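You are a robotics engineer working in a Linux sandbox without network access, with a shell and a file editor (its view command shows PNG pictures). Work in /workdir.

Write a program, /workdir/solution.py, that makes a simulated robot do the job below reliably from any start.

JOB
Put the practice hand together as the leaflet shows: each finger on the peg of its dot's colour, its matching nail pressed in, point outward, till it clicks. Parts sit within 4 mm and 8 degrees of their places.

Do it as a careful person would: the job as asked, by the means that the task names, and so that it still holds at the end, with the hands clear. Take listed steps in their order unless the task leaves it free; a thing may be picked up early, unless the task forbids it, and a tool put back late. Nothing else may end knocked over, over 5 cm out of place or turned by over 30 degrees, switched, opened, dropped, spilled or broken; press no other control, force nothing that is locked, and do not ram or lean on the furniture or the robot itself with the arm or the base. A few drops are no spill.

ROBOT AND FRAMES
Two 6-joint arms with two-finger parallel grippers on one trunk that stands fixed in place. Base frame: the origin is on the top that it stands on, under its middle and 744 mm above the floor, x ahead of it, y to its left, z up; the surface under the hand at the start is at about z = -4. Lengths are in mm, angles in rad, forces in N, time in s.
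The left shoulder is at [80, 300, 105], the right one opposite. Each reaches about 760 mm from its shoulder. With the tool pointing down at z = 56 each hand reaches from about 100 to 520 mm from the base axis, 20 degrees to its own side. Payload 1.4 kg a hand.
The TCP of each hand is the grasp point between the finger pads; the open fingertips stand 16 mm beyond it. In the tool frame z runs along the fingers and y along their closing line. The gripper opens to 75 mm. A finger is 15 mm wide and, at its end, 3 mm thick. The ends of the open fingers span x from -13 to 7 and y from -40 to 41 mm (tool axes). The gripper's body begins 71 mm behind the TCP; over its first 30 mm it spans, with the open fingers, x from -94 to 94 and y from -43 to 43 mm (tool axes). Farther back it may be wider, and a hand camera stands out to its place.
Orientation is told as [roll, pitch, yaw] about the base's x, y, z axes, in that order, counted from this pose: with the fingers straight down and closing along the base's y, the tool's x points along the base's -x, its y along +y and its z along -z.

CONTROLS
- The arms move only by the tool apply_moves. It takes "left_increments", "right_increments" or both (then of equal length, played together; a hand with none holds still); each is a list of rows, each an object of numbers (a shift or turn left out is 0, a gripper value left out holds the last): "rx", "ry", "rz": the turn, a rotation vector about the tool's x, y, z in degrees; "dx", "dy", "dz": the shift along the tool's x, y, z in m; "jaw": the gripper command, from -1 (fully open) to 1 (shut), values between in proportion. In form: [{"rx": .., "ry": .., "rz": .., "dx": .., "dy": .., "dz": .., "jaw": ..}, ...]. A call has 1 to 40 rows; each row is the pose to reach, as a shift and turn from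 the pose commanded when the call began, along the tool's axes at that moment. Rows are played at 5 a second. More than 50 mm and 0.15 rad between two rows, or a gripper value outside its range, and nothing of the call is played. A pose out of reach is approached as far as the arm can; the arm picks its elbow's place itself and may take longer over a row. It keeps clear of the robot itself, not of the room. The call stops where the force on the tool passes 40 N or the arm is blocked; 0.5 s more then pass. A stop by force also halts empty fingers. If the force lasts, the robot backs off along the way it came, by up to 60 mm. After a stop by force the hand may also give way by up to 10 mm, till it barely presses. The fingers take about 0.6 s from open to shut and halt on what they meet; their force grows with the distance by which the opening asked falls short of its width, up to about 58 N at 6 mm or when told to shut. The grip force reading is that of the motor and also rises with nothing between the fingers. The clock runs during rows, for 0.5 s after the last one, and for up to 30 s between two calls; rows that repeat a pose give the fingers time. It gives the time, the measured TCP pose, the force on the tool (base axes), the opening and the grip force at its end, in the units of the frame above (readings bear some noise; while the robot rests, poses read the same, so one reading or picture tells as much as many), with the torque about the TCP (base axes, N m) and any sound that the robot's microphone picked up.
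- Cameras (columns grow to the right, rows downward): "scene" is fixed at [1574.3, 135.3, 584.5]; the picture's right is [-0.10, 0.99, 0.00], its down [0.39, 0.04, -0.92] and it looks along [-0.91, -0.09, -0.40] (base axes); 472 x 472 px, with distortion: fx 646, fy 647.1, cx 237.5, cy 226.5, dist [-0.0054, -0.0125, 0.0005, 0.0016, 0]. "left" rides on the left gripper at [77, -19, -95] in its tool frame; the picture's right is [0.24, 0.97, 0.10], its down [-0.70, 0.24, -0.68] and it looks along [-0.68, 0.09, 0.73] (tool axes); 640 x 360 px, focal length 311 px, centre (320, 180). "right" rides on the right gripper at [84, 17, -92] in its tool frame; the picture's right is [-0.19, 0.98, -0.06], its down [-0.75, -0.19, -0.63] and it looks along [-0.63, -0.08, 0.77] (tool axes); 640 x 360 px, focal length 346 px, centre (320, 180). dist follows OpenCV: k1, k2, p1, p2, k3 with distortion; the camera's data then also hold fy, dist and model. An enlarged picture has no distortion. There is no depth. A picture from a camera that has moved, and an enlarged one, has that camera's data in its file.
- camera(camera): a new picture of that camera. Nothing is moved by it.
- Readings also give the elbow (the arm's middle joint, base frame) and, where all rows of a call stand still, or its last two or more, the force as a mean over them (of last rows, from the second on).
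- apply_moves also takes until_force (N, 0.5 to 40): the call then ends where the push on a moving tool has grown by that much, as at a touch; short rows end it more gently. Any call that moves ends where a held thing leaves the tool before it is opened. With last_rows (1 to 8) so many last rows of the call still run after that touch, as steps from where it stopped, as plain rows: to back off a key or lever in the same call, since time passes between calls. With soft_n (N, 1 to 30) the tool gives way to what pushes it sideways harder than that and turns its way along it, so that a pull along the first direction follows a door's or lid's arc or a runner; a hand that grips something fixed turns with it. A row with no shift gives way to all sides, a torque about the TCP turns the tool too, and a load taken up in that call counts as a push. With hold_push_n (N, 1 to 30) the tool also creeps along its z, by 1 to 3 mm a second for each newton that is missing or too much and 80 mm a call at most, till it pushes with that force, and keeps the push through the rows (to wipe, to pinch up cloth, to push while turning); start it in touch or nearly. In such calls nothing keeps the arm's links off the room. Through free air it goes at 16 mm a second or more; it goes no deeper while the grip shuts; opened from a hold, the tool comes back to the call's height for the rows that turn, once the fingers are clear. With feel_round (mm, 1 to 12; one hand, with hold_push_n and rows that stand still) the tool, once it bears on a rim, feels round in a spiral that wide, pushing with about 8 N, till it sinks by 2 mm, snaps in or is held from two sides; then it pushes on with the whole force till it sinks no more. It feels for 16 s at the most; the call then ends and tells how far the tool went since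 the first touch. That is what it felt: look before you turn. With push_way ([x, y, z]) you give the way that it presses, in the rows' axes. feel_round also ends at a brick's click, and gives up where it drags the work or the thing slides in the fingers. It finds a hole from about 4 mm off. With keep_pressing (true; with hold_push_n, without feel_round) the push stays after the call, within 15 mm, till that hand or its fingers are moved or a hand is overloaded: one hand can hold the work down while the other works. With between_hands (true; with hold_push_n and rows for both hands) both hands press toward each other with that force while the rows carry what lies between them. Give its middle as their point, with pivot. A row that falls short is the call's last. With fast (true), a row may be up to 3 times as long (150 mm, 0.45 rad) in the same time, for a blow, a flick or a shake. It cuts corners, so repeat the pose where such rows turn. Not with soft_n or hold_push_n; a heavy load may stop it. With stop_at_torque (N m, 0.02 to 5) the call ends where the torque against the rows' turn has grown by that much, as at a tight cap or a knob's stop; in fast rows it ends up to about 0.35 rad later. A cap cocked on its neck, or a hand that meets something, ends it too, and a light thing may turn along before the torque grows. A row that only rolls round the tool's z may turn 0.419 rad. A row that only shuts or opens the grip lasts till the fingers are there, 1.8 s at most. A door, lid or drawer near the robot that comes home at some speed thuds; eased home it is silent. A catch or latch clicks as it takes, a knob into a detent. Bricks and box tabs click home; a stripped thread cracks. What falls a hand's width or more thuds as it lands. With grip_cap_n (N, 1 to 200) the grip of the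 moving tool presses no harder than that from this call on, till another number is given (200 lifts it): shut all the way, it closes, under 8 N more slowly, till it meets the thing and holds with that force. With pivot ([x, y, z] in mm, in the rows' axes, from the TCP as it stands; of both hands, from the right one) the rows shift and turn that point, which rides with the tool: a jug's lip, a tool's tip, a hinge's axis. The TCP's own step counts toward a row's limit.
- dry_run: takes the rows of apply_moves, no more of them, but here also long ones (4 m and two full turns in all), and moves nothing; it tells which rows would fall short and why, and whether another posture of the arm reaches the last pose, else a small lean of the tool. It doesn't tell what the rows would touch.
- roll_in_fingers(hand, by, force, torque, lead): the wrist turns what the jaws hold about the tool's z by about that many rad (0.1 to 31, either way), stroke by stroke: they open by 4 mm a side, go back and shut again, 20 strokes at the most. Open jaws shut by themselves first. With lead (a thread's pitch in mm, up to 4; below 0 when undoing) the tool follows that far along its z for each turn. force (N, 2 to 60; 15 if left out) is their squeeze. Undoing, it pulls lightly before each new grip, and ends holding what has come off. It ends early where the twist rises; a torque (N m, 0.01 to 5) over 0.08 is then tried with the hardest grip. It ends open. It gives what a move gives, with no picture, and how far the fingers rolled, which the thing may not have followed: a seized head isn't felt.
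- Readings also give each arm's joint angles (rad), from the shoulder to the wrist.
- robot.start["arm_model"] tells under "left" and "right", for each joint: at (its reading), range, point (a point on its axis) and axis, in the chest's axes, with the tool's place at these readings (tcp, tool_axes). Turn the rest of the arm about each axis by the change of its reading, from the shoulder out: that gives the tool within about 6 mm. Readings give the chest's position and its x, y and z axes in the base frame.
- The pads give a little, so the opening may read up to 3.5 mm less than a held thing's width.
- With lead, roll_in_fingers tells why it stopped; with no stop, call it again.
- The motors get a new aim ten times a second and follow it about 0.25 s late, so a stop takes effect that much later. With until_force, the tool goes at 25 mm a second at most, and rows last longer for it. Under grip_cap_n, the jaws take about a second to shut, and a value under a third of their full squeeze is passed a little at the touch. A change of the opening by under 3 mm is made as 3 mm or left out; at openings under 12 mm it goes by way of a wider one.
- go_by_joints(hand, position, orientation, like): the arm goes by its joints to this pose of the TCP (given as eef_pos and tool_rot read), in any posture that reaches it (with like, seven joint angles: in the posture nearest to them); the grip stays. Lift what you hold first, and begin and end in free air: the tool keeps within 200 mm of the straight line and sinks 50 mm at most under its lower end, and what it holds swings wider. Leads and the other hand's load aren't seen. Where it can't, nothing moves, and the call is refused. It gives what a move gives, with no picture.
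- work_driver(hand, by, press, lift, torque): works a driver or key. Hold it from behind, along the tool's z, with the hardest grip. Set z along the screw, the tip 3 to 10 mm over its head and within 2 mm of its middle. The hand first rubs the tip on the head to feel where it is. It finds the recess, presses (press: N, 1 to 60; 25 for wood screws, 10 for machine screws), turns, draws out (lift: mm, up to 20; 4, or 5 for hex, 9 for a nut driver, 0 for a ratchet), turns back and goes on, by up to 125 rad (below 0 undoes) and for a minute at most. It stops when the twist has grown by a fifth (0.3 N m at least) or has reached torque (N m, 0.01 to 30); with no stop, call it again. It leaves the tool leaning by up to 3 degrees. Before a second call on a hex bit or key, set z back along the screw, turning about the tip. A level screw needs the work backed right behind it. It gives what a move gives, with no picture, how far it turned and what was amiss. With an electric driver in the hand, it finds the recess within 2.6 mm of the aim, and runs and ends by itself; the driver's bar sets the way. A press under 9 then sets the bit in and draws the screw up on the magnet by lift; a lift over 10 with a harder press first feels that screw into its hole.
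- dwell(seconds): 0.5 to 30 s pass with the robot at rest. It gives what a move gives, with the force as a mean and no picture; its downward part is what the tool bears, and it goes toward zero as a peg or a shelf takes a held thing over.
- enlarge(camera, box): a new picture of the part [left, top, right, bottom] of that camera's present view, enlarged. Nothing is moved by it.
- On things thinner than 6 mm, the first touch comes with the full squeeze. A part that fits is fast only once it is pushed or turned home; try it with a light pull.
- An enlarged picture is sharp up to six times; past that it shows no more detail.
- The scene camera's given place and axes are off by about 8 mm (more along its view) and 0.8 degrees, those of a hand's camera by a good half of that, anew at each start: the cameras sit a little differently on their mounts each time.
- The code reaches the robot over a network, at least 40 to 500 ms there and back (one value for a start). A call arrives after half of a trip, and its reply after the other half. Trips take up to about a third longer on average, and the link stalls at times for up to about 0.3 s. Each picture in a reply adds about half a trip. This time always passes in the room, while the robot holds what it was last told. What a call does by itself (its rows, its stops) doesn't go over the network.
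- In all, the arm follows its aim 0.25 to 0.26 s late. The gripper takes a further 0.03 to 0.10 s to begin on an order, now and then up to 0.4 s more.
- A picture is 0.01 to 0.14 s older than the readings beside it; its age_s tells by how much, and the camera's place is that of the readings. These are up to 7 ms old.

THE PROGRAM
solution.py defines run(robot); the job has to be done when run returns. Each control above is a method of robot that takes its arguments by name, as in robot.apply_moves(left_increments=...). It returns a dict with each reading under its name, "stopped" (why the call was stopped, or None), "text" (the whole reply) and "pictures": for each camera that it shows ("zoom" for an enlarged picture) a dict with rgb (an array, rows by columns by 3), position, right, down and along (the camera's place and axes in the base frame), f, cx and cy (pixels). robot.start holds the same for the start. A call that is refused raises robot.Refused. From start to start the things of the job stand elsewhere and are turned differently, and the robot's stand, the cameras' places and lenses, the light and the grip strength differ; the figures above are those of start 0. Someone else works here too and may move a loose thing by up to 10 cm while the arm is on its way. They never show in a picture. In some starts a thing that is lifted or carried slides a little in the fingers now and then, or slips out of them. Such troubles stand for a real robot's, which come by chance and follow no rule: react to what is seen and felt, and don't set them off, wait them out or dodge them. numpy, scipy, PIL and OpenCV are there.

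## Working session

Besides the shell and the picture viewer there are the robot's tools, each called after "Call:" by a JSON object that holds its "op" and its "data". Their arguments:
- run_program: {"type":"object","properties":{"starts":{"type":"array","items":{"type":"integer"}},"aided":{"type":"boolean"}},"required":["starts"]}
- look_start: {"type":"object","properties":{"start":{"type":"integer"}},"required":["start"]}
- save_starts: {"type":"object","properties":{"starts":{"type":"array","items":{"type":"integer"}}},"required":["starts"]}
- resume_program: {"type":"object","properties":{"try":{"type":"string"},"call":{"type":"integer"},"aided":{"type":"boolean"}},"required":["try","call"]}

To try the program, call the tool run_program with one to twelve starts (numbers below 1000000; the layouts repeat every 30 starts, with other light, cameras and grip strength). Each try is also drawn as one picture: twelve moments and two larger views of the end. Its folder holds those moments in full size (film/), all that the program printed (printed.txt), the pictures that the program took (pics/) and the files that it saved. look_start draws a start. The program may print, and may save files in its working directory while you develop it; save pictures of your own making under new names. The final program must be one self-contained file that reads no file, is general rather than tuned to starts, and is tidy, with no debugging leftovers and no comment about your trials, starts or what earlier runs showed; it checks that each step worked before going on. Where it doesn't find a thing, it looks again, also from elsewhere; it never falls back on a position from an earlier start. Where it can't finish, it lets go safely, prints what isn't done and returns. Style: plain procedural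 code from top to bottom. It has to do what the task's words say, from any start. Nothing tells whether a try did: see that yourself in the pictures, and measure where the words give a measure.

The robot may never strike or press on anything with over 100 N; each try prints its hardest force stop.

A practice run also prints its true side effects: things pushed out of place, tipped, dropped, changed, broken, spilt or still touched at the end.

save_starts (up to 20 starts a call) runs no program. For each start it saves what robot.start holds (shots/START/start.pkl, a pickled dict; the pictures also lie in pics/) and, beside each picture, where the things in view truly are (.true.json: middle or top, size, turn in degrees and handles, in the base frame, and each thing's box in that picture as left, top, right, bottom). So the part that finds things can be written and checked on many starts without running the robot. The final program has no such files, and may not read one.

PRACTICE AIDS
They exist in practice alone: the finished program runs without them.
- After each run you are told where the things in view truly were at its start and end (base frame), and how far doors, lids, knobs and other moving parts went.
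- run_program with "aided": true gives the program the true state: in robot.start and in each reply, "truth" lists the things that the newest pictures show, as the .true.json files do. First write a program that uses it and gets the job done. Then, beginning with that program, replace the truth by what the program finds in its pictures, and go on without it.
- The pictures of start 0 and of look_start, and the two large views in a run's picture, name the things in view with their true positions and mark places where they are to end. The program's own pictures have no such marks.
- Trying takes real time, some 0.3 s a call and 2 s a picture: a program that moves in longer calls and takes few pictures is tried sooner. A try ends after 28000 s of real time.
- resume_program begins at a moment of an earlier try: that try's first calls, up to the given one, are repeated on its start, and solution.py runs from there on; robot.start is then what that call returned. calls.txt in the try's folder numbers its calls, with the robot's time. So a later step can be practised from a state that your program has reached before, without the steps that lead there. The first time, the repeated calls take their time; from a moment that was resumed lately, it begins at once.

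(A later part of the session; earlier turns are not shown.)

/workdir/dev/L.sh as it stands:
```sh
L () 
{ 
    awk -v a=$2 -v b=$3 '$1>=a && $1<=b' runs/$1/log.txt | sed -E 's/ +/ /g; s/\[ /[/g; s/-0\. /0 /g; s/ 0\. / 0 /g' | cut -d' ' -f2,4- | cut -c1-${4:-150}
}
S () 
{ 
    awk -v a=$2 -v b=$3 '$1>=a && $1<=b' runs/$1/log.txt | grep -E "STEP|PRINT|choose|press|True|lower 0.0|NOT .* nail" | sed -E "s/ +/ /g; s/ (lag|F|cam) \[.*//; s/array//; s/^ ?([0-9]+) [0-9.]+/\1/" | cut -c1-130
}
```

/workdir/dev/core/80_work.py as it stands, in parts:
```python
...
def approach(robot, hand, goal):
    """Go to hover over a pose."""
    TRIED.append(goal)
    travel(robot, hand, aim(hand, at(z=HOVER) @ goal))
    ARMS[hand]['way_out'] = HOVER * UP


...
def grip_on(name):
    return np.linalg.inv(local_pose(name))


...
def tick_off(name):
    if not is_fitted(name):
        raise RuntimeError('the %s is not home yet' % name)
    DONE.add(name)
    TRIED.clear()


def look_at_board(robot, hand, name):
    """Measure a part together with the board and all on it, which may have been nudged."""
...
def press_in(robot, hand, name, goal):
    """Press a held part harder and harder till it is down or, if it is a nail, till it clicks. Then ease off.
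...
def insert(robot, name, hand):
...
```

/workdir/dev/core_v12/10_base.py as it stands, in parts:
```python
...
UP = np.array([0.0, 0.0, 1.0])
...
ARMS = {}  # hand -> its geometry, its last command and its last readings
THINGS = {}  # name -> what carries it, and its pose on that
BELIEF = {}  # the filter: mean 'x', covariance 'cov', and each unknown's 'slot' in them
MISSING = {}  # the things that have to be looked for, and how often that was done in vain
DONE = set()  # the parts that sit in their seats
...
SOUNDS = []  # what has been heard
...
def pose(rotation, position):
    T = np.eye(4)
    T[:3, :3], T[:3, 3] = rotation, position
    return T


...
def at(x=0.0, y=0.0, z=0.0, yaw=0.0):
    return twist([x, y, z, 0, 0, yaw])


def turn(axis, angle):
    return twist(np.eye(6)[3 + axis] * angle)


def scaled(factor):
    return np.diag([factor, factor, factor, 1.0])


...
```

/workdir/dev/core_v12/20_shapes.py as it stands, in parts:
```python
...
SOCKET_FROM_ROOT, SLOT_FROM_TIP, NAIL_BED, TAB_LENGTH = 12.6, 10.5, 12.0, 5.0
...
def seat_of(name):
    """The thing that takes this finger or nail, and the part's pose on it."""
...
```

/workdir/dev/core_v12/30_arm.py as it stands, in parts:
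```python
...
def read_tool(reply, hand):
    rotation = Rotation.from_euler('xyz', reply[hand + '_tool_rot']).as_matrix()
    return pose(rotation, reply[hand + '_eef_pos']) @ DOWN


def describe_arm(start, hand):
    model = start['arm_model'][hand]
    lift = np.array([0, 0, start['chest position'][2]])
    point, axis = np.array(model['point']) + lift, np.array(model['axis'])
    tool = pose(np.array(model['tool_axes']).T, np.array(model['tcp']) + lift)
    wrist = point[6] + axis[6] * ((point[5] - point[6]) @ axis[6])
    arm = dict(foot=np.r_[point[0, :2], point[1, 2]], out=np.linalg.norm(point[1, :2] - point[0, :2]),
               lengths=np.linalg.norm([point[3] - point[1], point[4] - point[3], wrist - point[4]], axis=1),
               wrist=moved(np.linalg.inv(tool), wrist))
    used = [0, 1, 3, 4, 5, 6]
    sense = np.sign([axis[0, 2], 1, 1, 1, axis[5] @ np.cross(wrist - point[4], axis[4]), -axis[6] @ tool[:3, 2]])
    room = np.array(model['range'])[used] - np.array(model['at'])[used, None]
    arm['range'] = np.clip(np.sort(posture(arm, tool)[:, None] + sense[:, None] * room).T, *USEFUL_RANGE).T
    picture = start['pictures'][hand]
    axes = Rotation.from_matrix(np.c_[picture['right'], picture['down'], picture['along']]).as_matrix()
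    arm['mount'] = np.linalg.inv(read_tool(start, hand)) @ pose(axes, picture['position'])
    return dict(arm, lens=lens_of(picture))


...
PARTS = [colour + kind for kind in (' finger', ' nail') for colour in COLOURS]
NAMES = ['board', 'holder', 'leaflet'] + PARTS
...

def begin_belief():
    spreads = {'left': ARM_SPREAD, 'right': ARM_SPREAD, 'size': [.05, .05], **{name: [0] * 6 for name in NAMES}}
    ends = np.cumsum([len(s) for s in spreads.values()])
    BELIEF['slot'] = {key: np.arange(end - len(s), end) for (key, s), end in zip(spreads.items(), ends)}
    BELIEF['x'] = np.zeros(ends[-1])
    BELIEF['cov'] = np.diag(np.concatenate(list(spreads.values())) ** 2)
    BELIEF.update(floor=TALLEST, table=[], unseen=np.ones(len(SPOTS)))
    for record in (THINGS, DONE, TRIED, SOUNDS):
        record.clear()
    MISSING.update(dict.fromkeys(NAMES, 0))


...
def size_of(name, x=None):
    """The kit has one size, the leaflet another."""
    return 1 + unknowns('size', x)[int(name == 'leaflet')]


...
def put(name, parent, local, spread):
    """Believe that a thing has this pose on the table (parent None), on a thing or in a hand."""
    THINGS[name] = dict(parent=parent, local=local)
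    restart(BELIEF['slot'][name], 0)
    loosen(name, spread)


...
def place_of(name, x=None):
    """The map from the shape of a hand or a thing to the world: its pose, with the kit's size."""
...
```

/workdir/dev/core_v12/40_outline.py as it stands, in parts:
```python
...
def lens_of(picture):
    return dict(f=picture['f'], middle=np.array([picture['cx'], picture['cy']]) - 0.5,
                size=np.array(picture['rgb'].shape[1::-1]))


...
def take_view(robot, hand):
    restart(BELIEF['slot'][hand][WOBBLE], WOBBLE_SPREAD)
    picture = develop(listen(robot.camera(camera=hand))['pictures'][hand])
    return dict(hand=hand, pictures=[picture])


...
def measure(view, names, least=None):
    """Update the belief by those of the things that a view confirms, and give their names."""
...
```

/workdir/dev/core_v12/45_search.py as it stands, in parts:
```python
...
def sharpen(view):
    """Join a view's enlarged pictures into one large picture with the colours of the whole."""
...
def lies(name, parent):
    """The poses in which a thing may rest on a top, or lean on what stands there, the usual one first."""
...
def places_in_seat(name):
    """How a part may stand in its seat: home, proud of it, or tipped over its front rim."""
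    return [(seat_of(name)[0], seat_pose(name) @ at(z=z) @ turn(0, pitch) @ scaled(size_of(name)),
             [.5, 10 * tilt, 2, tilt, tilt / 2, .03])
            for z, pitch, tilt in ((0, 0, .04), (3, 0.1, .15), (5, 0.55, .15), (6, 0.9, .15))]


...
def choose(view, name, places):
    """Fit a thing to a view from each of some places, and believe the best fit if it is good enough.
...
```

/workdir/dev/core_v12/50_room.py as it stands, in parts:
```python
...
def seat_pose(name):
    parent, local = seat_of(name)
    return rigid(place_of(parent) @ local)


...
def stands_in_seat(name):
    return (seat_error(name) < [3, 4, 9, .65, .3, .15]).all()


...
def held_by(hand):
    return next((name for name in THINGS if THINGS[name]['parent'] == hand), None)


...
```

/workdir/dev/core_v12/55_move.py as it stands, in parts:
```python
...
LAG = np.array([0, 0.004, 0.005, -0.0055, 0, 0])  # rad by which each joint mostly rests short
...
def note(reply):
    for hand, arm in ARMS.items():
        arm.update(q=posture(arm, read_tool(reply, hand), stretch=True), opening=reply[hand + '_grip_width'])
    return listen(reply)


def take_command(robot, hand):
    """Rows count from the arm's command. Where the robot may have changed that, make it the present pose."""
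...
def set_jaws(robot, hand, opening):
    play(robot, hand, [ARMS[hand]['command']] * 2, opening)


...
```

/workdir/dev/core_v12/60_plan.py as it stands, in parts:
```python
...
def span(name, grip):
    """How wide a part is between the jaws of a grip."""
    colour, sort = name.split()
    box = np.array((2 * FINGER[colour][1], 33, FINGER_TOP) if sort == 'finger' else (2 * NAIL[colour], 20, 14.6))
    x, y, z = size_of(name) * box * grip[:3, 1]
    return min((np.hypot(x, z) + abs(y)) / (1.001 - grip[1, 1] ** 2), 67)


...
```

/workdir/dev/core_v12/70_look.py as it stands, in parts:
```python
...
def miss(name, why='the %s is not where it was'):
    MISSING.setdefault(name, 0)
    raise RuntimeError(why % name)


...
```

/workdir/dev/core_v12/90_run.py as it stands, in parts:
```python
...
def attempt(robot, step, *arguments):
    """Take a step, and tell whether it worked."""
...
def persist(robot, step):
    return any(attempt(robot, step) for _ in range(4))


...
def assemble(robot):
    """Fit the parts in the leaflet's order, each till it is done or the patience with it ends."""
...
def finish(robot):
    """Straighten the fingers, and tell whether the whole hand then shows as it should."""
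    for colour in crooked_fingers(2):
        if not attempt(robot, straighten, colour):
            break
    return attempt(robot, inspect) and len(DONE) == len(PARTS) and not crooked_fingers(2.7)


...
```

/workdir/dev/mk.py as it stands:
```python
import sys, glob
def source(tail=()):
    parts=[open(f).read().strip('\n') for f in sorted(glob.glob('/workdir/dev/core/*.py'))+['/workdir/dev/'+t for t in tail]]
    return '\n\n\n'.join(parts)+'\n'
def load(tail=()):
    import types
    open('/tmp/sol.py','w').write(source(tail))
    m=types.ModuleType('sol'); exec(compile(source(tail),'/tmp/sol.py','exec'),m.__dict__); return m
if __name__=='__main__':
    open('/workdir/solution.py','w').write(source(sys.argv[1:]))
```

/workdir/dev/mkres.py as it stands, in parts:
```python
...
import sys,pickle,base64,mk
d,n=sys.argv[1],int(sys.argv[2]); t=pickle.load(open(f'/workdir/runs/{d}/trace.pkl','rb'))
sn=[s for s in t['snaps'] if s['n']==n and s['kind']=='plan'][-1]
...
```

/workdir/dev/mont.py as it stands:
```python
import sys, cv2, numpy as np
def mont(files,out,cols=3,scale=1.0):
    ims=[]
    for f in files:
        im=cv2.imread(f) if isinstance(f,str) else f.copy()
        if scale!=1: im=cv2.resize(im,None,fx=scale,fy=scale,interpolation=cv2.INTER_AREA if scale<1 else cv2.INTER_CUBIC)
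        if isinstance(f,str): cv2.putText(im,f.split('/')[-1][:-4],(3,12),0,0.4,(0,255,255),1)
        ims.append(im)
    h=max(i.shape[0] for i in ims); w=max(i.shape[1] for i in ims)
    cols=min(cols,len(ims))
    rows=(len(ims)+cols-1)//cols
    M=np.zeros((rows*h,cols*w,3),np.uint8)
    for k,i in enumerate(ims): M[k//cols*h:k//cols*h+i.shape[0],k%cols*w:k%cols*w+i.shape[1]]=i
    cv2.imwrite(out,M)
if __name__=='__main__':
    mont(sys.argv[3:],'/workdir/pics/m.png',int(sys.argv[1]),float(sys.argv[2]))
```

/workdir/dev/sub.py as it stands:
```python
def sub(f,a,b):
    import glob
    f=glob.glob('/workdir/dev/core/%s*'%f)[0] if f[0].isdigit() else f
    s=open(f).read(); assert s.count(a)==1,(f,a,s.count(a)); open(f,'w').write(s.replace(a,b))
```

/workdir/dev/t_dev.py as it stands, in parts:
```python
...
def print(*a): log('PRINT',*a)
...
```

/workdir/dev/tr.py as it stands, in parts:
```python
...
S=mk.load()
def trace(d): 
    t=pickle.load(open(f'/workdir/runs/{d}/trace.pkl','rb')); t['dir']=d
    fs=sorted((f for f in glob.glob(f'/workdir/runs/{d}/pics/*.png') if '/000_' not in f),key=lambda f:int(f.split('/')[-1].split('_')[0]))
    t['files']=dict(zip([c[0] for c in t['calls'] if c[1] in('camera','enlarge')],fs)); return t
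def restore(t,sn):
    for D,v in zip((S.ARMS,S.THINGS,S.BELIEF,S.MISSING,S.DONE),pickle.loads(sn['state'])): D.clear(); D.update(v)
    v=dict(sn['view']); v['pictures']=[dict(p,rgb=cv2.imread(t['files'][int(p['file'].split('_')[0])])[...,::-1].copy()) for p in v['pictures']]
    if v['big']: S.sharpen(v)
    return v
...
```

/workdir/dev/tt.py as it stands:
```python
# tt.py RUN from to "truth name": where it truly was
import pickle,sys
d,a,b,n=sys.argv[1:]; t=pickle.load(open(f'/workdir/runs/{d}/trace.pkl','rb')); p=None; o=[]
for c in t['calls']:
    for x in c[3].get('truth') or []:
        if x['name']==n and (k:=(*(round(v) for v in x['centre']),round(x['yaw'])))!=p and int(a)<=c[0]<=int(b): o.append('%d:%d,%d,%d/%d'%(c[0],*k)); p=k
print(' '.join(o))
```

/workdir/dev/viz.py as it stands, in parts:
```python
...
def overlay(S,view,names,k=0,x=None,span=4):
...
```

```bash
cd /workdir/dev && python3 - <<'E'
from sub import sub
sub('45','''    """How a part may stand in its seat: home, proud of it, or tipped over its front rim."""
    return [(seat_of(name)[0], seat_pose(name) @ at(z=z) @ turn(0, pitch) @ scaled(size_of(name)),
             [.5, 10 * tilt, 2, tilt, tilt / 2, .03])
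            for z, pitch, tilt in ((0, 0, .04), (3, 0.1, .15), (5, 0.55, .15), (6, 0.9, .15))]
''','''    """How a part may be at its seat: home, proud of it, tipped over its front rim or, if a nail, on its back."""
    poses = [(at(z=z) @ turn(0, pitch), [.5, 10 * tilt, 2, tilt, tilt / 2, .03])
             for z, pitch, tilt in ((0, 0, .04), (3, 0.1, .15), (5, 0.55, .15), (6, 0.9, .15))]
    if name.endswith('nail'):
        poses.append((at(z=TAB_LENGTH) @ lies(name, None)[1], [3, 3, .5, .05, .2, .2]))
    return [(seat_of(name)[0], seat_pose(name) @ T @ scaled(size_of(name)), spread) for T, spread in poses]
''')
sub('80','''def press_in(robot, hand, name, goal):
''','''def press_in(robot, hand, name, goal, forces):
''')
sub('80','for force in (0, 4, 11, 18, 24, 29, 34):','for force in forces:')
sub('80','press_in(robot, hand, name, goal)\n','press_in(robot, hand, name, goal, PUSHES[:-1])\n')
sub('80','press_in(robot, hand, name, seat_pose(name) @ grip_on(name))','press_in(robot, hand, name, seat_pose(name) @ grip_on(name), PUSHES)')
sub('80','''ON_PEG = {''','''PUSHES = (0, 4, 11, 18, 24, 29)  # N; the jaws may slide down a nail under the last, so a fresh hold comes first
ON_PEG = {''')
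sub('80','''        return tick_off(name)
    set_jaws(robot, hand, span(name, grip) + (8''','''        return tick_off(name)
    places = [(THINGS[name]['parent'], place_of(name), None), places_in_seat(name)[-1]]
    if name.endswith('nail') and choose(sharpen(view), name, places) and not stands_in_seat(name):
        raise RuntimeError('the %s has rolled over' % name)
    set_jaws(robot, hand, span(name, grip) + (8''')
sub('80','''    approach(robot, hand, seat_pose(name) @ grip)
    look_at_board(robot, hand, name)
''','''    approach(robot, hand, seat_pose(name) @ grip)
    view = look_at_board(robot, hand, name)
''')
sub('80','''    if name not in seen and name != held_by(hand):
        miss(name)
''','''    if name not in seen and name != held_by(hand):
        miss(name)
    return view
''')
sub('80','all on it, which may have been nudged."""','all on it, which may have been nudged. Gives the view."""')
E
cat > /tmp/flip.py <<'E'
# on views of upright nails that have not clicked: the scores of "as believed" and "on its back"
import sys; sys.path.insert(0,'/workdir/dev')
from tr import *
_fit,_mis=S.fit,S.misfit; rec=[]
def fit(*a,**k): r=_fit(*a,**k); rec.append([list(r[2].values())[0] if r[2] else 0]); return r
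def mis(*a): r=_mis(*a); rec[-1].append(r); return r
for d in sorted(sum((glob.glob(f'/workdir/runs/{b}_*') for b in sys.argv[1:]),[])):
    d=d.split('/')[-1]
    if 'push_home' not in open(f'/workdir/runs/{d}/log.txt').read(): continue
    t=trace(d); sn=t['snaps']
    for i,s in enumerate(sn):
        if s['kind']=='plan' and s['args'][0]=='push_home' and s['args'][1].endswith('nail'):
            name=s['args'][1]; m=next(x for x in sn[i:] if x['kind']=='measure' and name in x['args'][0])
            v=restore(t,m); S.fit,S.misfit=_fit,_mis
            if v['big']: continue
            seen=S.measure(v,m['args'][0]); S.fit,S.misfit=fit,mis; rec.clear()
            S.choose(S.sharpen(v),name,[(S.THINGS[name]['parent'],S.place_of(name),None),S.places_in_seat(name)[-1]])
            print(d[-3:],m['n'],name[:3],name in seen,np.array(rec).ravel(),'' if S.stands_in_seat(name) else 'ROLLED')
E
python3 /tmp/flip.py 035 036 037 040 2>&1 | tail -40; python3 - <<'E'
s=open('/workdir/dev/core/30_arm.py').read(); i=s.index('def begin_belief'); print(s[i:s.index('\n\n\n',i)])
E
grep -n "^NAMES\|^PARTS" core/*.py
```

```text
182 608 pur True [0.96 0.09 0.75 0.36] 
184 643 red True [0.75 0.2  0.3  0.86] 
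184 664 red True [1.   0.41 0.33 0.34] 
184 684 red True [0.96 0.1  0.27 0.3 ] 
186 578 pur True [0.94 0.11 0.66 0.41] 
186 650 red True [0.98 0.05 0.79 0.29] 
210 548 tea True [1.   0.27 0.64 0.56] 
191 632 pur True [0.95 0.07 0.85 0.33] 
193 495 blu False [0.62 0.26 0.28 0.61] 
193 513 blu True [1.   0.31 0.45 0.63] 
198 580 pur True [0.95 0.05 0.81 0.32] 
198 669 red True [0.9  0.02 0.76 0.29] 
198 705 red True [0.95 0.05 0.48 0.33] 
198 749 red True [0.98 0.11 0.87 0.3 ] 
198 784 red True [0.97 0.02 0.78 0.29] 
201 771 red True [0.98 0.04 0.72 0.31] 
203 583 pur True [0.95 0.05 0.84 0.31] 
206 458 blu True [0.97 0.1  0.82 0.33] 
206 489 blu True [0.81 0.2  0.8  0.59] 
206 520 blu True [0.95 0.11 0.81 0.36] 
208 562 pur True [0.99 0.16 0.66 0.48] 
209 522 red True [0.95 0.04 0.73 0.31] 
212 533 blu True [0.93 0.25 0.61 0.54] 
212 649 pur True [0.99 0.08 0.83 0.35] 
216 496 blu True [0.96 0.26 0.58 0.56] 
216 607 pur True [0.94 0.16 0.58 0.48] 
221 615 pur True [0.97 0.05 0.79 0.31] 
228 587 pur True [0.95 0.07 0.81 0.34] 
231 465 blu True [1.   0.17 0.79 0.5 ] 
231 626 red True [1.   0.05 0.65 0.3 ] 
231 661 red True [0.94 0.08 0.81 0.28] 
def begin_belief():
    spreads = {'left': ARM_SPREAD, 'right': ARM_SPREAD, 'size': [.05, .05], **{name: [0] * 6 for name in NAMES}}
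    ends = np.cumsum([len(s) for s in spreads.values()])
    BELIEF['slot'] = {key: np.arange(end - len(s), end) for (key, s), end in zip(spreads.items(), ends)}
    BELIEF['x'] = np.zeros(ends[-1])
    BELIEF['cov'] = np.diag(np.concatenate(list(spreads.values())) ** 2)
    BELIEF.update(floor=TALLEST, table=[], unseen=np.ones(len(SPOTS)))
    for record in (THINGS, DONE, TRIED, SOUNDS):
        record.clear()
    MISSING.update(dict.fromkeys(NAMES, 0))
core/30_arm.py:114:PARTS = [colour + kind for kind in (' finger', ' nail') for colour in COLOURS]
core/30_arm.py:115:NAMES = ['board', 'holder', 'leaflet'] + PARTS
```

```bash
cd /workdir/dev && cat > t_mid.py <<'E'
def _run(robot):
    begin_belief()
    ARMS.update(pickle.loads(pickle.load(open('/workdir/dev/arms231.pkl','rb')))[0] if 0 else pickle.loads(__import__('base64').b64decode(_ARMS)))
    note(robot.start)
    for a in ARMS.values(): a.update(command=a['q'],halted=True,way_out=None,lag=LAG,sightings=0)
    BELIEF['floor']=0; ARMS['right']['way_out']=110*UP
    for hand,dist in (('right',520),('left',520),('right',340),('left',340),('left',260),('right',260)):
        attempt(robot,look_around,hand,(350,0,0),dist,NAMES[:3])
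    for name in PARTS:
        put(name,*seat_of(name),[.7,.7,1,.02,.03,.03]); del MISSING[name]
    DONE.update(PARTS[:-1]); SOUNDS.extend(['snap']*4)
    for _ in range(3):
        if not assemble(robot) or finish(robot): break
    persist(robot, stand_back)
E
python3 - <<'E'
import pickle,base64,mk
t=pickle.load(open('/workdir/runs/040_start231/trace.pkl','rb'))
A=pickle.loads(t['snaps'][-1]['state'])[0]
open('t_mid.py','a').write('_ARMS=%r\n'%base64.b64encode(pickle.dumps(A)))
E
cd /workdir && python3 dev/mk.py t_rec.py t_dev.py t_mid.py
```

```text
(no output)
```

Call:
{"op": "resume_program", "data": {"try": "043_start321", "call": 603, "aided": true}}

```text
start 321: the program ran to its end; ended at 1660 s after 555 calls; force stops 0; side effects: none; picture: runs/044_start321/film.png
truly, at the start (base frame, mm): practice hand board middle [349.0, -12.0, 20.0], turned 9.0 degrees; practice thumb middle [256.0, 213.0, 5.0], turned 50.0 degrees; practice index finger middle [266.0, 296.0, 5.0], turned -32.0 degrees; practice middle finger middle [468.0, 246.0, 5.0], turned -88.0 degrees; practice ring finger middle [522.0, 354.0, 5.0], turned 138.0 degrees; practice little finger middle [376.0, 197.0, 5.0], turned 5.0 degrees; red false nail middle [414.0, -194.0, 12.0], turned -86.0 degrees; yellow false nail middle [481.0, -189.0, 12.0], turned -86.0 degrees; teal false nail middle [347.0, -199.0, 12.0], turned -86.0 degrees; blue false nail middle [450.0, -235.0, 12.0], turned -86.0 degrees; purple false nail middle [383.0, -240.0, 12.0], turned -86.0 degrees; nail holder middle [419.0, -215.0, 4.0], turned -86.0 degrees; leaflet middle [666.0, 37.0, 128.0], turned -84.0 degrees
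truly, at the end (base frame, mm): practice hand board middle [349.0, -12.0, 20.0], turned 9.0 degrees; practice thumb middle [400.0, 19.0, 16.0], turned 59.0 degrees; practice index finger middle [383.0, -38.0, 16.0], turned 27.0 degrees; practice middle finger middle [356.0, -55.0, 16.0], turned 12.0 degrees; practice ring finger middle [327.0, -53.0, 16.0], turned 0.0 degrees; practice little finger middle [298.0, -39.0, 16.0], turned -15.0 degrees; red false nail middle [136.0, -23.0, 0.0], turned 18.0 degrees; yellow false nail middle [399.0, -70.0, 18.0], turned 27.0 degrees; teal false nail middle [365.0, -95.0, 18.0], turned 12.0 degrees; blue false nail middle [327.0, -91.0, 18.0], turned 0.0 degrees; purple false nail middle [290.0, -67.0, 18.0], turned -16.0 degrees; nail holder middle [417.0, -218.0, 4.0], turned -87.0 degrees
9 done 555 calls 850 s
```

```bash
cd /workdir && . dev/L.sh; L 044_start321 0 600 170 | grep -E "STEP|PRINT|TEXT|SEATED|choose|find . red nail" | sed -E 's/ cam \[[^]]*\]//; s/ bob:.*pun:[0-9]+//; s/\] \[[^]]*\] F \[[^]]*\]/]/' | cut -c1-140; python3 dev/tt.py 044_start321 0 600 "red false nail" | cut -c1-900
```

```text
83 STEP push_home red nail right [0. 0 0. 0 0. 0.]
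87 PRINT the red finger is not where it was
88 STEP look_for board 0
100 STEP push_home red nail right [0. 0 0. 0 0. 0.]
104 PRINT the red nail is not where it was
104 STEP look_for red nail 0
118 find l red nail False ren:11 
118 STEP look_for red nail 1
130 find l red nail False ren:40 
130 STEP look_for red nail 2
141 find l red nail False ren:13 
141 STEP look_for red nail 3
152 find l red nail True ren:22 ('board', array([466., 25., 13., 15., -35., 54.]))
152 STEP pick red nail right [0.2 -15. 7.4] p12 r-14 k16 r board
157 PRINT the red nail is not where it was
158 STEP look_for red nail 0
171 find l red nail False ren:18 
171 STEP look_for red nail 1
185 find r red nail False ren:19 
185 STEP look_for red nail 2
197 find l red nail True ren:20 ('red finger', array([429., 10., 33., 82., -158., 4.]))
197 STEP pick red nail left [0. -1.4 4.7] p-24 r-180 k0 r red finger
201 PRINT the red nail is not where it was
202 STEP look_for red nail 0
214 find l red nail True ren:48 ('red finger', array([426., 11., 33., -81., 160., -4.]))
214 STEP pick red nail left [0. -1.6 5.2] p-24 r-180 k0 r red finger
218 PRINT the red nail is not where it was
219 STEP look_for red nail 0
231 find l red nail True ren:33 ('red finger', array([419., 7., 32., -80., 160., -2.]))
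231 STEP pick red nail left [0 -1.6 5.2] p-24 r180 k0 r red finger
250 choose red nail False [0. -2.1 5.7] p-24 r179 k0 r
250 PRINT the red nail does not show in the jaws
250 STEP set_down red nail left [0. -2.1 5.7] p-24 r179 k0 r [169. -79. 16. 72. 93. -22.]
259 PRINT the red nail is not where it was
259 STEP look_for red nail 0
273 find r red nail True ren:20 (None, array([177., -94., 8., -95., -152., -1.]))
273 STEP pick red nail left [0 -2.3 6.8] p-8 r-180 k0 t None
293 choose red nail True [-4.5 -3.5 5.2] p-8 r-177 k-7 t
293 STEP set_down red nail left [-4.5 -3.5 5.2] p-8 r-177 k-7 t [154. -25. 13. 164. -29. 32.]
305 PRINT the red nail is not where it was
305 STEP look_for red nail 0
317 find r red nail True ren:93 (None, array([165., -17., 8., -178., 29., 2.]))
317 STEP pick red nail left [0. -2.3 6.7] p-8 r180 k0 t None
322 PRINT the red nail is not where it was
323 STEP look_for red nail 0
335 find r red nail True ren:26 (None, array([162., -19., 8., 178., -28., -1.]))
335 STEP pick red nail right [0 -1.7 5.3] p-24 r180 k0 r None
339 PRINT the red nail is not where it was
340 STEP look_for red nail 0
352 find r red nail True ren:29 (None, array([167., -22., 8., 178., -29., -0.]))
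352 STEP pick red nail left [0. -2.3 7. ] p-8 r180 k0 t None
357 PRINT the red nail is not where it was
358 STEP look_for red nail 0
370 find r red nail True ren:47 (None, array([163., -18., 8., 177., -32., -1.]))
370 STEP pick red nail left [0 -2.2 6.4] p-16 r180 k0 t None
375 PRINT the red nail is not where it was
376 STEP look_for red nail 0
389 find r red nail True ren:39 (None, array([160., -30., 8., 178., -28., -1.]))
389 STEP pick red nail right [0 -1.7 5.4] p-24 r180 k0 r None
393 PRINT the red nail is not where it was
394 STEP look_for red nail 0
406 find r red nail True ren:28 (None, array([163., -23., 8., 177., -28., -0.]))
406 STEP pick red nail right [0. -14.1 6.7] p8 r180 k0 r None
410 PRINT the red nail is not where it was
411 STEP look_for red nail 0
423 find r red nail True ren:44 (None, array([166., -27., 8., 177., -30., -1.]))
423 STEP pick red nail right [0 -1.7 5.4] p-24 r180 k0 r None
427 PRINT the red nail is not where it was
428 STEP look_for red nail 0
441 find r red nail True ren:79 (None, array([155., -32., 8., 177., -28., -0.]))
441 STEP pick red nail left [0. -2.4 7.1] p-8 r180 k0 t None
460 choose red nail True [-2.4 -0.1 10.3] p-4 r-175 k-10 t
460 STEP set_down red nail left [-2.4 -0.1 10.3] p-4 r-175 k-10 t [164. -22. 11. 175. 17. 7.]
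463 choose red nail True [-2.8 -1.2 8.9] p-5 r-175 k-9 t
471 STEP pick red nail left [0 -2.3 6.9] p-8 r-180 k0 t None
488 choose red nail True [-3. -1.4 7.5] p-6 r-173 k-7 t
488 STEP set_down red nail left [-3. -1.4 7.5] p-6 r-173 k-7 t [136. -32. 15. 171. 22. 42.]
499 PRINT the red nail is not where it was
499 STEP look_for red nail 0
512 find r red nail True ren:41 (None, array([149., -37., 8., 177., 25., 2.]))
512 STEP pick red nail left [0 -2.3 7.1] p-8 r-180 k0 t None
518 PRINT the red nail is not where it was
519 STEP look_for red nail 0
531 find r red nail True ren:93 (None, array([150., -22., 8., -178., -26., -1.]))
531 STEP pick red nail right [0. -1.7 5.2] p-24 r-180 k0 r None
535 PRINT the red nail is not where it was
536 STEP look_for red nail 0
548 find r red nail True ren:54 (None, array([148., -20., 8., 178., 25., -1.]))
548 STEP pick red nail left [0 -2.2 6.2] p-16 r180 k0 t None
553 PRINT the red nail is not where it was
554 STEP stand_back 
1:422,2,23/-124 243:422,2,23/-123 244:423,2,23/-122 246:423,3,23/-122 247:430,2,22/-132 248:429,3,54/-132 251:160,-95,50/76 252:159,-94,28/75 253:159,-94,19/75 254:158,-93,14/75 255:156,-91,6/75 256:169,-93,0/118 287:169,-94,1/118 289:169,-94,2/118 290:167,-89,0/109 291:167,-89,33/110 294:373,291,310/84 295:154,-21,49/-16 298:154,-20,22/-16 299:156,-20,13/-17 300:155,-22,9/-17 301:155,-21,5/-17 302:155,-22,0/-17 454:156,-23,0/-20 457:159,-24,0/-26 458:159,-23,33/-26 461:160,-16,39/13 464:158,-14,18/14 465:158,-14,9/14 466:159,-14,4/14 467:160,-13,1/14 468:160,-14,0/14 485:162,-12,0/5 486:162,-11,33/5 489:136,-23,44/16 492:135,-22,23/17 493:136,-24,14/18 494:135,-22,9/18 495:135,-22,6/18 496:136,-23,0/18
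```

```bash
cd /workdir && . dev/L.sh; L 044_start321 0 104 170 | cut -c1-150 | head -52; python3 - <<'E'
import pickle,numpy as np
np.set_printoptions(precision=3,suppress=True,linewidth=200)
for d in('040_start231','044_start321'):
    t=pickle.load(open(f'/workdir/runs/{d}/trace.pkl','rb')); A,T,B,_,_=pickle.loads(t['snaps'][-1]['state'])
    print(d,B['x'][B['slot']['size']]); print(B['x'][B['slot']['right']])
print(A['right'].keys())
s=open('/workdir/dev/core/30_arm.py').read(); i=s.index('def describe_arm'); print(s[i:s.index('\n\n\n',i)]); i=s.index('ARM_SPREAD'); print(s[i-250:i+250])
E
```

```text
9 measure r rir:10 NOT right cam [0. 0 0.] 
18 find r board False bob:26 
18 find r holder False hoh:99 
18 find r leaflet False lel:18 
23 measure l lel:10 NOT left cam [0. 0 0.] 
32 find l holder False hoh:78 
36 measure r rir:11 NOT right cam [0. 0 -0.] 
45 find r board False bob:53 
49 measure l lel:10 NOT left cam [0. 0 -0.] 
58 find l board True bob:60 (None, array([328., -13., -0., 0., 0., 5.]))
60 measure l lel:19 NOT left cam [0. 0 0.] 
69 measure l bob:38 NOT board cam [0. 0 0.] [0. 0 0. 0 0 0.]
69 find l board False bob:38 
74 measure r rir:13 NOT right cam [0 0 -0.] 
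83 find r board False bob:33 
83 STEP push_home red nail right [0. 0 0. 0 0. 0.]
87 measure r ren:0 bob:7 tef:1 blf:0 yef:0 puf:4 ref:6 ten:44 bln:52 yen:0 pun:5 NOT red nail cam [0 0 0.] [0. 0 0. 0 0. 0.]
87 PRINT the red finger is not where it was
88 STEP look_for board 0
91 measure r rir:12 NOT right cam [0. 0 0.] 
100 find r board True bob:93 (None, array([368., -34., 0., -0., 0., -1.]))
100 measure r tef:98 cam [-0.8 -0.8 1.2] [0. 0.3 0 -0.1 -0.2 -2.3]
100 measure r blf:93 cam [0.5 -0.5 1. ] [0.4 0.4 0.2 -0.5 -0.4 -0.1]
100 measure r yef:97 cam [-1.4 -0.4 0.2] [-0.4 0.5 -0.3 -0.2 -0.3 -1.1]
100 measure r puf:96 cam [-0.2 0 0.3] [0.1 0.4 0 -0.4 -0.2 0.2]
100 measure r bln:94 cam [0.4 -0.1 0 ] [-0.2 0.1 0.1 0 -0.2 -0.8]
100 measure r pun:90 cam [0.4 -0.1 0 ] [0 -0.1 0.2 0 0. -0.6]
100 find r red finger True ref:97 ('board', array([411., 2., 10., -1., -0., 50.]))
100 STEP push_home red nail right [0. 0 0. 0 0. 0.]
104 measure r ren:64 bob:73 tef:61 blf:64 yef:84 puf:69 ref:83 ten:91 bln:86 yen:91 pun:100 NOT red nail cam [-17.4 7. -8.1] [0. 0 0. 0 0. 0.]
104 PRINT the red nail is not where it was
104 STEP look_for red nail 0
040_start231 [-0.068  0.004]
[  0.007  -0.001  -0.001  -0.084   0.023   0.03  -11.648  -0.451   6.476  -0.     -0.013   0.001   0.     -0.004  -5.041   1.613  -9.659  -0.007   0.003   0.004  -0.163   0.385   0.25   -0.002
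  -0.     -0.   ]
044_start321 [-0.087  0.   ]
[  0.008   0.008  -0.024  -0.07    0.011   0.11  -11.222   2.037  -8.85   -0.002  -0.005   0.001  -0.      0.003   9.394   8.52    9.503   0.009  -0.035  -0.03    0.022   0.02   -0.032   0.001
   0.      0.001]
dict_keys(['foot', 'out', 'lengths', 'wrist', 'range', 'mount', 'lens', 'rest', 'command', 'lag', 'way_out', 'halted', 'sightings', 'q', 'opening'])
def describe_arm(start, hand):
    model = start['arm_model'][hand]
    lift = np.array([0, 0, start['chest position'][2]])
    point, axis = np.array(model['point']) + lift, np.array(model['axis'])
    tool = pose(np.array(model['tool_axes']).T, np.array(model['tcp']) + lift)
    wrist = point[6] + axis[6] * ((point[5] - point[6]) @ axis[6])
    arm = dict(foot=np.r_[point[0, :2], point[1, 2]], out=np.linalg.norm(point[1, :2] - point[0, :2]),
               lengths=np.linalg.norm([point[3] - point[1], point[4] - point[3], wrist - point[4]], axis=1),
               wrist=moved(np.linalg.inv(tool), wrist))
    used = [0, 1, 3, 4, 5, 6]
    sense = np.sign([axis[0, 2], 1, 1, 1, axis[5] @ np.cross(wrist - point[4], axis[4]), -axis[6] @ tool[:3, 2]])
    room = np.array(model['range'])[used] - np.array(model['at'])[used, None]
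    arm['range'] = np.clip(np.sort(posture(arm, tool)[:, None] + sense[:, None] * room).T, *USEFUL_RANGE).T
    picture = start['pictures'][hand]
    axes = Rotation.from_matrix(np.c_[picture['right'], picture['down'], picture['along']]).as_matrix()
    arm['mount'] = np.linalg.inv(read_tool(start, hand)) @ pose(axes, picture['position'])
    return dict(arm, lens=lens_of(picture))
ne posture.
JOINTS, BASE, SAG, LENS, WOBBLE = slice(0, 6), slice(6, 12), slice(12, 14), slice(14, 20), slice(20, 26)
FLEX = np.array([0.001, 0.014])  # rad per N m, of the large joints and of the wrist
WOBBLE_SPREAD = [.4, .4, .3, .002, .002, .0025]
ARM_SPREAD = ([.01, .012, .012, .045, .03, .04] + [10, 6, 8, .005, .017, .004] + [.0004, .003]
              + [4.5, 4.5, 6, .004, .004, .004] + WOBBLE_SPREAD)
PARTS = [colour + kind for kind in (' finger', ' nail') for colour in COLOURS]
NAMES = ['b
```

```bash
cd /workdir/dev && python3 - <<'E'
from sub import sub
sub('t_mid.py','''    BELIEF['floor']=0;''','''    for hand,a in ARMS.items():
        p=robot.camera(camera=hand)['pictures'][hand]
        axes = Rotation.from_matrix(np.c_[p['right'], p['down'], p['along']]).as_matrix()
        a.update(mount=np.linalg.inv(read_tool(robot.start, hand)) @ pose(axes, p['position']),lens=lens_of(p))
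        take_command(robot,hand)
        for w in (75,18):
            set_jaws(robot,hand,w); measure(take_view(robot, hand), [hand])
    BELIEF['floor']=0;''')
E
cd /workdir && python3 dev/mk.py t_rec.py t_dev.py t_mid.py
```

```text
(no output)
```

Call:
{"op": "resume_program", "data": {"try": "043_start321", "call": 603, "aided": true}}

```text
start 321: the program ran to its end; ended at 1716 s after 686 calls; force stops 0; side effects: none; picture: runs/045_start321/film.png
truly, at the start (base frame, mm): practice hand board middle [349.0, -12.0, 20.0], turned 9.0 degrees; practice thumb middle [256.0, 213.0, 5.0], turned 50.0 degrees; practice index finger middle [266.0, 296.0, 5.0], turned -32.0 degrees; practice middle finger middle [468.0, 246.0, 5.0], turned -88.0 degrees; practice ring finger middle [522.0, 354.0, 5.0], turned 138.0 degrees; practice little finger middle [376.0, 197.0, 5.0], turned 5.0 degrees; red false nail middle [414.0, -194.0, 12.0], turned -86.0 degrees; yellow false nail middle [481.0, -189.0, 12.0], turned -86.0 degrees; teal false nail middle [347.0, -199.0, 12.0], turned -86.0 degrees; blue false nail middle [450.0, -235.0, 12.0], turned -86.0 degrees; purple false nail middle [383.0, -240.0, 12.0], turned -86.0 degrees; nail holder middle [419.0, -215.0, 4.0], turned -86.0 degrees; leaflet middle [666.0, 37.0, 128.0], turned -84.0 degrees
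truly, at the end (base frame, mm): practice hand board middle [349.0, -12.0, 20.0], turned 9.0 degrees; practice thumb middle [400.0, 20.0, 16.0], turned 60.0 degrees; practice index finger middle [383.0, -38.0, 16.0], turned 27.0 degrees; practice middle finger middle [356.0, -55.0, 16.0], turned 12.0 degrees; practice ring finger middle [327.0, -53.0, 16.0], turned 0.0 degrees; practice little finger middle [298.0, -39.0, 16.0], turned -15.0 degrees; red false nail middle [425.0, -218.0, 5.0], turned -26.0 degrees; yellow false nail middle [399.0, -70.0, 18.0], turned 27.0 degrees; teal false nail middle [365.0, -95.0, 18.0], turned 12.0 degrees; blue false nail middle [327.0, -91.0, 18.0], turned 0.0 degrees; purple false nail middle [290.0, -67.0, 18.0], turned -16.0 degrees; nail holder middle [469.0, -230.0, 4.0], turned -87.0 degrees
9 done 686 calls 941 s
```

```bash
cd /workdir && . dev/L.sh; L 045_start321 0 700 170 | grep -E "STEP|PRINT|TEXT|SEATED|choose|find . (red nail|holder) True" | grep -v look_for | sed -E 's/ cam \[[^]]*\]//; s/ bob:.*pun:[0-9]+//; s/\] \[[^]]*\] F \[[^]]*\]/]/' | cut -c1-140; python3 dev/tt.py 045_start321 0 700 "red false nail" | cut -c1-1100; python3 dev/tt.py 045_start321 0 700 "nail holder" | cut -c1-400
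```

```text
86 STEP push_home red nail right [0. 0 0. 0 0. 0.]
90 PRINT the red nail is not where it was
105 find l red nail True ren:50 ('red finger', array([422., 10., 32., 83., -153., 7.]))
105 STEP pick red nail left [0. -1.1 4.1] p-24 r-180 k0 r red finger
126 STEP hand_over red nail left [-0.3 -1. 5.7] p-24 r178 k0 r -> [0. -11.2 6.3] p90 r0 k0 r [388. 189. 159.]
136 PRINT the red nail is not where it was
137 STEP set_down red nail left [-0.3 -1. 5.7] p-24 r178 k0 r [199. -100. 16. 70. 93. -21.]
148 PRINT the red nail is not where it was
163 find r red nail True ren:48 (None, array([210., -107., 8., 92., 155., 1.]))
163 STEP pick red nail left [0 -2.4 7.2] p-8 r-180 k0 t None
184 STEP set_down red nail left [-0.2 -2.8 6.8] p-8 r-178 k0 t [181. 0 16. -160. -37. -67.]
196 PRINT the red nail is not where it was
209 find l red nail True ren:46 (None, array([190., 2., 8., 176., 36., -0.]))
209 STEP pick red nail left [0. -2.4 7.2] p-8 r180 k0 t None
227 STEP hand_over red nail left [-0.3 -1.9 6.8] p-8 r179 k0 t -> [0. -11.2 6.3] p90 r0 k0 r [452. 285. 250.]
251 choose red nail True [-0.9 -12.5 6.6] p89 r-10 k0 t
251 STEP hand_over red nail right [-0.9 -12.5 6.6] p89 r-10 k0 t -> [0. -2.2 7.1] p-24 r0 k0 r [394. -58. 137.]
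257 choose red nail True [-2.1 -9.8 6.9] p70 r85 k1 r
257 PRINT the red nail has slid in the jaws
257 STEP set_down red nail right [-2.1 -9.8 6.9] p70 r85 k1 r [386. -186. 6. -20. 69. -40.]
260 choose red nail True [-2. -9.6 6.9] p70 r84 k1 r
268 PRINT the red nail is not where it was
280 find r holder True hoh:99 (None, array([423., -214., -0., -0., 0., -86.]))
280 find r red nail True ren:9 ('holder', array([381., -193., 5., 5., -32., -2.]))
280 STEP pick red nail right [0. -2.1 8.7] p-8 r0 k0 t holder
299 PRINT something is in the way of the right hand
312 find r holder True hoh:99 (None, array([434., -214., -0., 0., 0., -87.]))
312 find r red nail True ren:33 ('holder', array([392., -193., 5., 6., -33., -2.]))
312 STEP pick red nail right [0. -2. 8.8] p-8 r0 k0 t holder
330 PRINT something is in the way of the right hand
343 find r red nail True ren:44 ('holder', array([393., -193., 5., 3., -31., -2.]))
343 STEP pick red nail right [0. -2. 8.8] p-8 r0 k0 t holder
361 PRINT something is in the way of the right hand
374 find r holder True hoh:99 (None, array([444., -215., -0., -0., 0., -87.]))
374 find r red nail True ren:35 ('holder', array([403., -193., 4., 5., -31., -3.]))
374 STEP pick red nail right [0. -2.1 8.5] p-8 r0 k0 t holder
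392 PRINT something is in the way of the right hand
406 find r red nail True ren:44 ('holder', array([403., -195., 5., 3., -32., -9.]))
406 STEP pick red nail right [0. -2.1 8.7] p-8 r0 k0 t holder
425 PRINT something is in the way of the right hand
438 find r holder True hoh:100 (None, array([452., -215., -0., -0., -0., -87.]))
438 find r red nail True ren:37 ('holder', array([411., -195., 5., 2., -33., -8.]))
438 STEP pick red nail right [0. -2. 9.1] p-8 r0 k0 t holder
456 PRINT something is in the way of the right hand
469 find r holder True hoh:100 (None, array([462., -217., -0., -0., 0., -88.]))
469 find r red nail True ren:15 ('holder', array([421., -197., 4., 3., -32., -9.]))
469 STEP pick red nail right [0. -2.1 8.6] p-8 r0 k0 t holder
487 PRINT something is in the way of the right hand
500 find r red nail True ren:30 ('holder', array([421., -198., 5., 1., -32., -14.]))
500 STEP pick red nail right [0. -2.1 8.7] p-8 r0 k0 t holder
518 PRINT something is in the way of the right hand
532 find r holder True hoh:80 (None, array([462., -217., -0., -0., 0., -87.]))
532 find r red nail True ren:27 ('holder', array([417., -199., 5., 7., 18., -19.]))
532 STEP pick red nail right [0.5 -2.3 4.2] p0 r10 k0 t holder
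536 PRINT the red nail lies otherwise than it seemed
537 STEP pick red nail left [0. -0.9 10. ] p-24 r0 k0 r holder
557 PRINT something is in the way of the left hand
572 find r red nail True ren:39 ('holder', array([422., -198., 6., -3., -32., -21.]))
572 STEP pick red nail right [0. -2. 8.9] p-8 r0 k0 t holder
591 PRINT something is in the way of the right hand
604 find r holder True hoh:99 (None, array([460., -218., -0., 0., 0., -87.]))
604 find r red nail True ren:38 ('holder', array([420., -201., 4., -1., -32., -21.]))
604 STEP pick red nail right [0. -2. 8.8] p-8 r0 k0 t holder
622 PRINT something is in the way of the right hand
635 find r holder True hoh:99 (None, array([470., -222., 0., -0., 0., -87.]))
635 find r red nail True ren:20 ('holder', array([430., -205., 6., -4., -32., -22.]))
635 STEP pick red nail right [0. -2. 9.1] p-8 r0 k0 t holder
653 PRINT something is in the way of the right hand
666 find r holder True hoh:99 (None, array([477., -224., -0., -0., 0., -87.]))
666 find r red nail True ren:21 ('holder', array([437., -207., 5., -3., -32., -21.]))
666 STEP pick red nail right [0. -2. 8.9] p-8 r0 k0 t holder
684 PRINT something is in the way of the right hand
685 STEP stand_back 
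1:422,2,23/-124 123:421,1,23/-123 124:421,2,55/-123 128:389,177,150/-170 137:389,177,150/-171 140:191,-109,49/85 141:189,-108,24/85 142:189,-108,15/85 143:190,-109,9/85 144:189,-106,5/85 145:197,-114,0/118 181:197,-113,0/118 182:196,-112,33/118 185:361,316,320/96 186:173,2,48/29 189:173,2,24/30 190:174,3,14/30 191:175,3,10/29 192:175,4,6/30 193:182,5,0/22 224:181,5,0/22 225:180,6,34/22 229:451,252,228/177 230:452,273,239/-175 247:452,274,239/-175 254:504,46,199/54 255:381,-65,147/-1 258:381,-191,55/-85 261:385,-192,34/-85 262:383,-192,21/-85 263:381,-192,14/-85 264:380,-192,14/-85 265:378,-197,10/-56 266:373,-204,5/-5 291:374,-204,5/-5 292:379,-203,5/-6 293:383,-204,5/-6 296:384,-204,5/-6 300:383,-205,5/-6 322:385,-204,5/-6 331:384,-205,5/-5 353:385,-204,5/-6 354:389,-204,5/-6 355:393,-204,5/-6 360:394,-204,5/-6 362:393,-205,5/-6 384:394,-205,5/-6 385:393,-205,5/-6 386:394,-205,5/-6 387:394,-205,5/-9 393:393,-206,5/-12 417:394,-205,5/-12 418:398,-205,5/-12 419:401,-206,5/-12 421:402,-206,5/-12 426:401,-206,5/-12 448:403,-206,5/-12 449:406,-206,5/-12 450:410,-207,5/-12 451:411,-207,5/
1:417,-218,4/-87 291:418,-218,4/-87 292:423,-218,4/-87 293:427,-219,4/-87 322:429,-219,4/-87 331:428,-219,4/-87 353:429,-219,4/-87 354:433,-219,4/-87 355:436,-219,4/-87 356:437,-219,4/-88 362:437,-219,4/-87 393:437,-220,4/-87 417:438,-219,4/-87 418:441,-219,4/-88 419:445,-220,4/-88 423:446,-220,4/-88 426:445,-220,4/-88 448:447,-220,4/-88 449:450,-221,4/-88 450:454,-221,4/-88 451:454,-222,4/-88 452
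```

```bash
cd /workdir && . dev/L.sh; L 045_start321 126 137 150; L 040_start224 1433 1444 150; L 045_start321 227 257 150 | grep -v STEP; cd dev && python3 - <<'E'
from tr import *
ims=[]
for d,ns in(('045_start321',(136,241,251,257,289)),('040_start224',(1443,))):
  t=trace(d)
  for n in ns:
    c=[s for s in t['snaps'] if abs(s['n']-n)<=2 and s['kind']=='measure']
    v=restore(t,c[0]); ims+=[viz.overlay(S,v,['red nail'],0)]
mont(ims,'/workdir/pics/m.png',3,0.7)
E
```

```text
126 measure l ren:88 cam [0. 0 0.] [0 -0.2 -0.3 -0.2 -1.2 -0.3]
126 STEP hand_over red nail left [-0.3 -1. 5.7] p-24 r178 k0 r -> [0. -11.2 6.3] p90 r0 k0 r [388. 189. 159.]
130 measure l ren:91 cam [0 0 0.] [0 0 0 0 0 0.1]
134 lower 40.0 +0 [-1.6 -1.3 -0.2] [0.1 0.1 -0.2] lag [3. 7. -13. 17. -2. 7.]
136 measure r ren:36 NOT red nail cam [0. 0 0.] [0. 0 0. 0 0 0.]
136 PRINT the red nail is not where it was
137 STEP set_down red nail left [-0.3 -1. 5.7] p-24 r178 k0 r [199. -100. 16. 70. 93. -21.]
2073.3 l ren:94 cam [0 0 0.] [-0.1 -0.7 0.6 0 0.7 -0.2]
2073.3 hand_over red nail left [-0.1 -2.6 8.3] p0 r-179 k0 t -> [0. -12.8 7.2] p90 r0 k0 r [359. 190. 123.]
2082.3 l ren:94 cam [0. 0 0.] [0. 0 0. -0.1 -0.1 0 ]
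2095.0 40.0 +0 [0.4 0 0.8] [0.1 0.2 0.2] lag [-2. 0 7. -2. 10. 10.]
2095.0 r ren:43 NOT red nail cam [0. 0 0.] [0 0 0. 0 0 -0.]
2095.0 the red nail is not where it was
2098.6 set_down red nail left [-0.1 -2.6 8.2] p0 r-179 k0 t [380. 202. 18. -164. -12. -67.]
227 measure l ren:92 cam [0 0 -0.] [-0.1 -0.3 0.1 -0.4 -0.5 -0.1]
232 measure l ren:97 cam [0 0 -0.] [-0.1 -0.1 -0.1 -0.1 0.6 0.2]
236 lower 40.0 +0 [0.6 -1. -0.5] [0.1 0.2 -0.1] lag [2. -1. 2. 12. -2. 10.]
238 measure r ren:63 cam [1.1 -0.7 -1.6] [0.4 -0.3 -0.9 0.1 0.4 0 ]
241 lower 18.0 +0 [-0.5 -0.8 5.3] [0.1 0.1 -0.7] lag [2. 7. -7. 4. -4. 0.]
243 measure r ren:67 cam [0. 0 -0.2] [0.5 -0.2 -0.8 0.3 0.5 0 ]
246 lower 0.0 +0 [-0.1 -0.5 0.1] [-0.2 0 0.1] lag [3. 18. -30. 15. -4. 0.]
251 measure r ren:58 NOT red nail cam [0 0 0.] [0 0 0 0. 0 0.]
251 choose red nail True [-0.9 -12.5 6.6] p89 r-10 k0 t
257 measure r ren:40 NOT red nail cam [0. 0 0.] [0. 0 0. 0 0 0.]
257 choose red nail True [-2.1 -9.8 6.9] p70 r85 k1 r
257 PRINT the red nail has slid in the jaws
```

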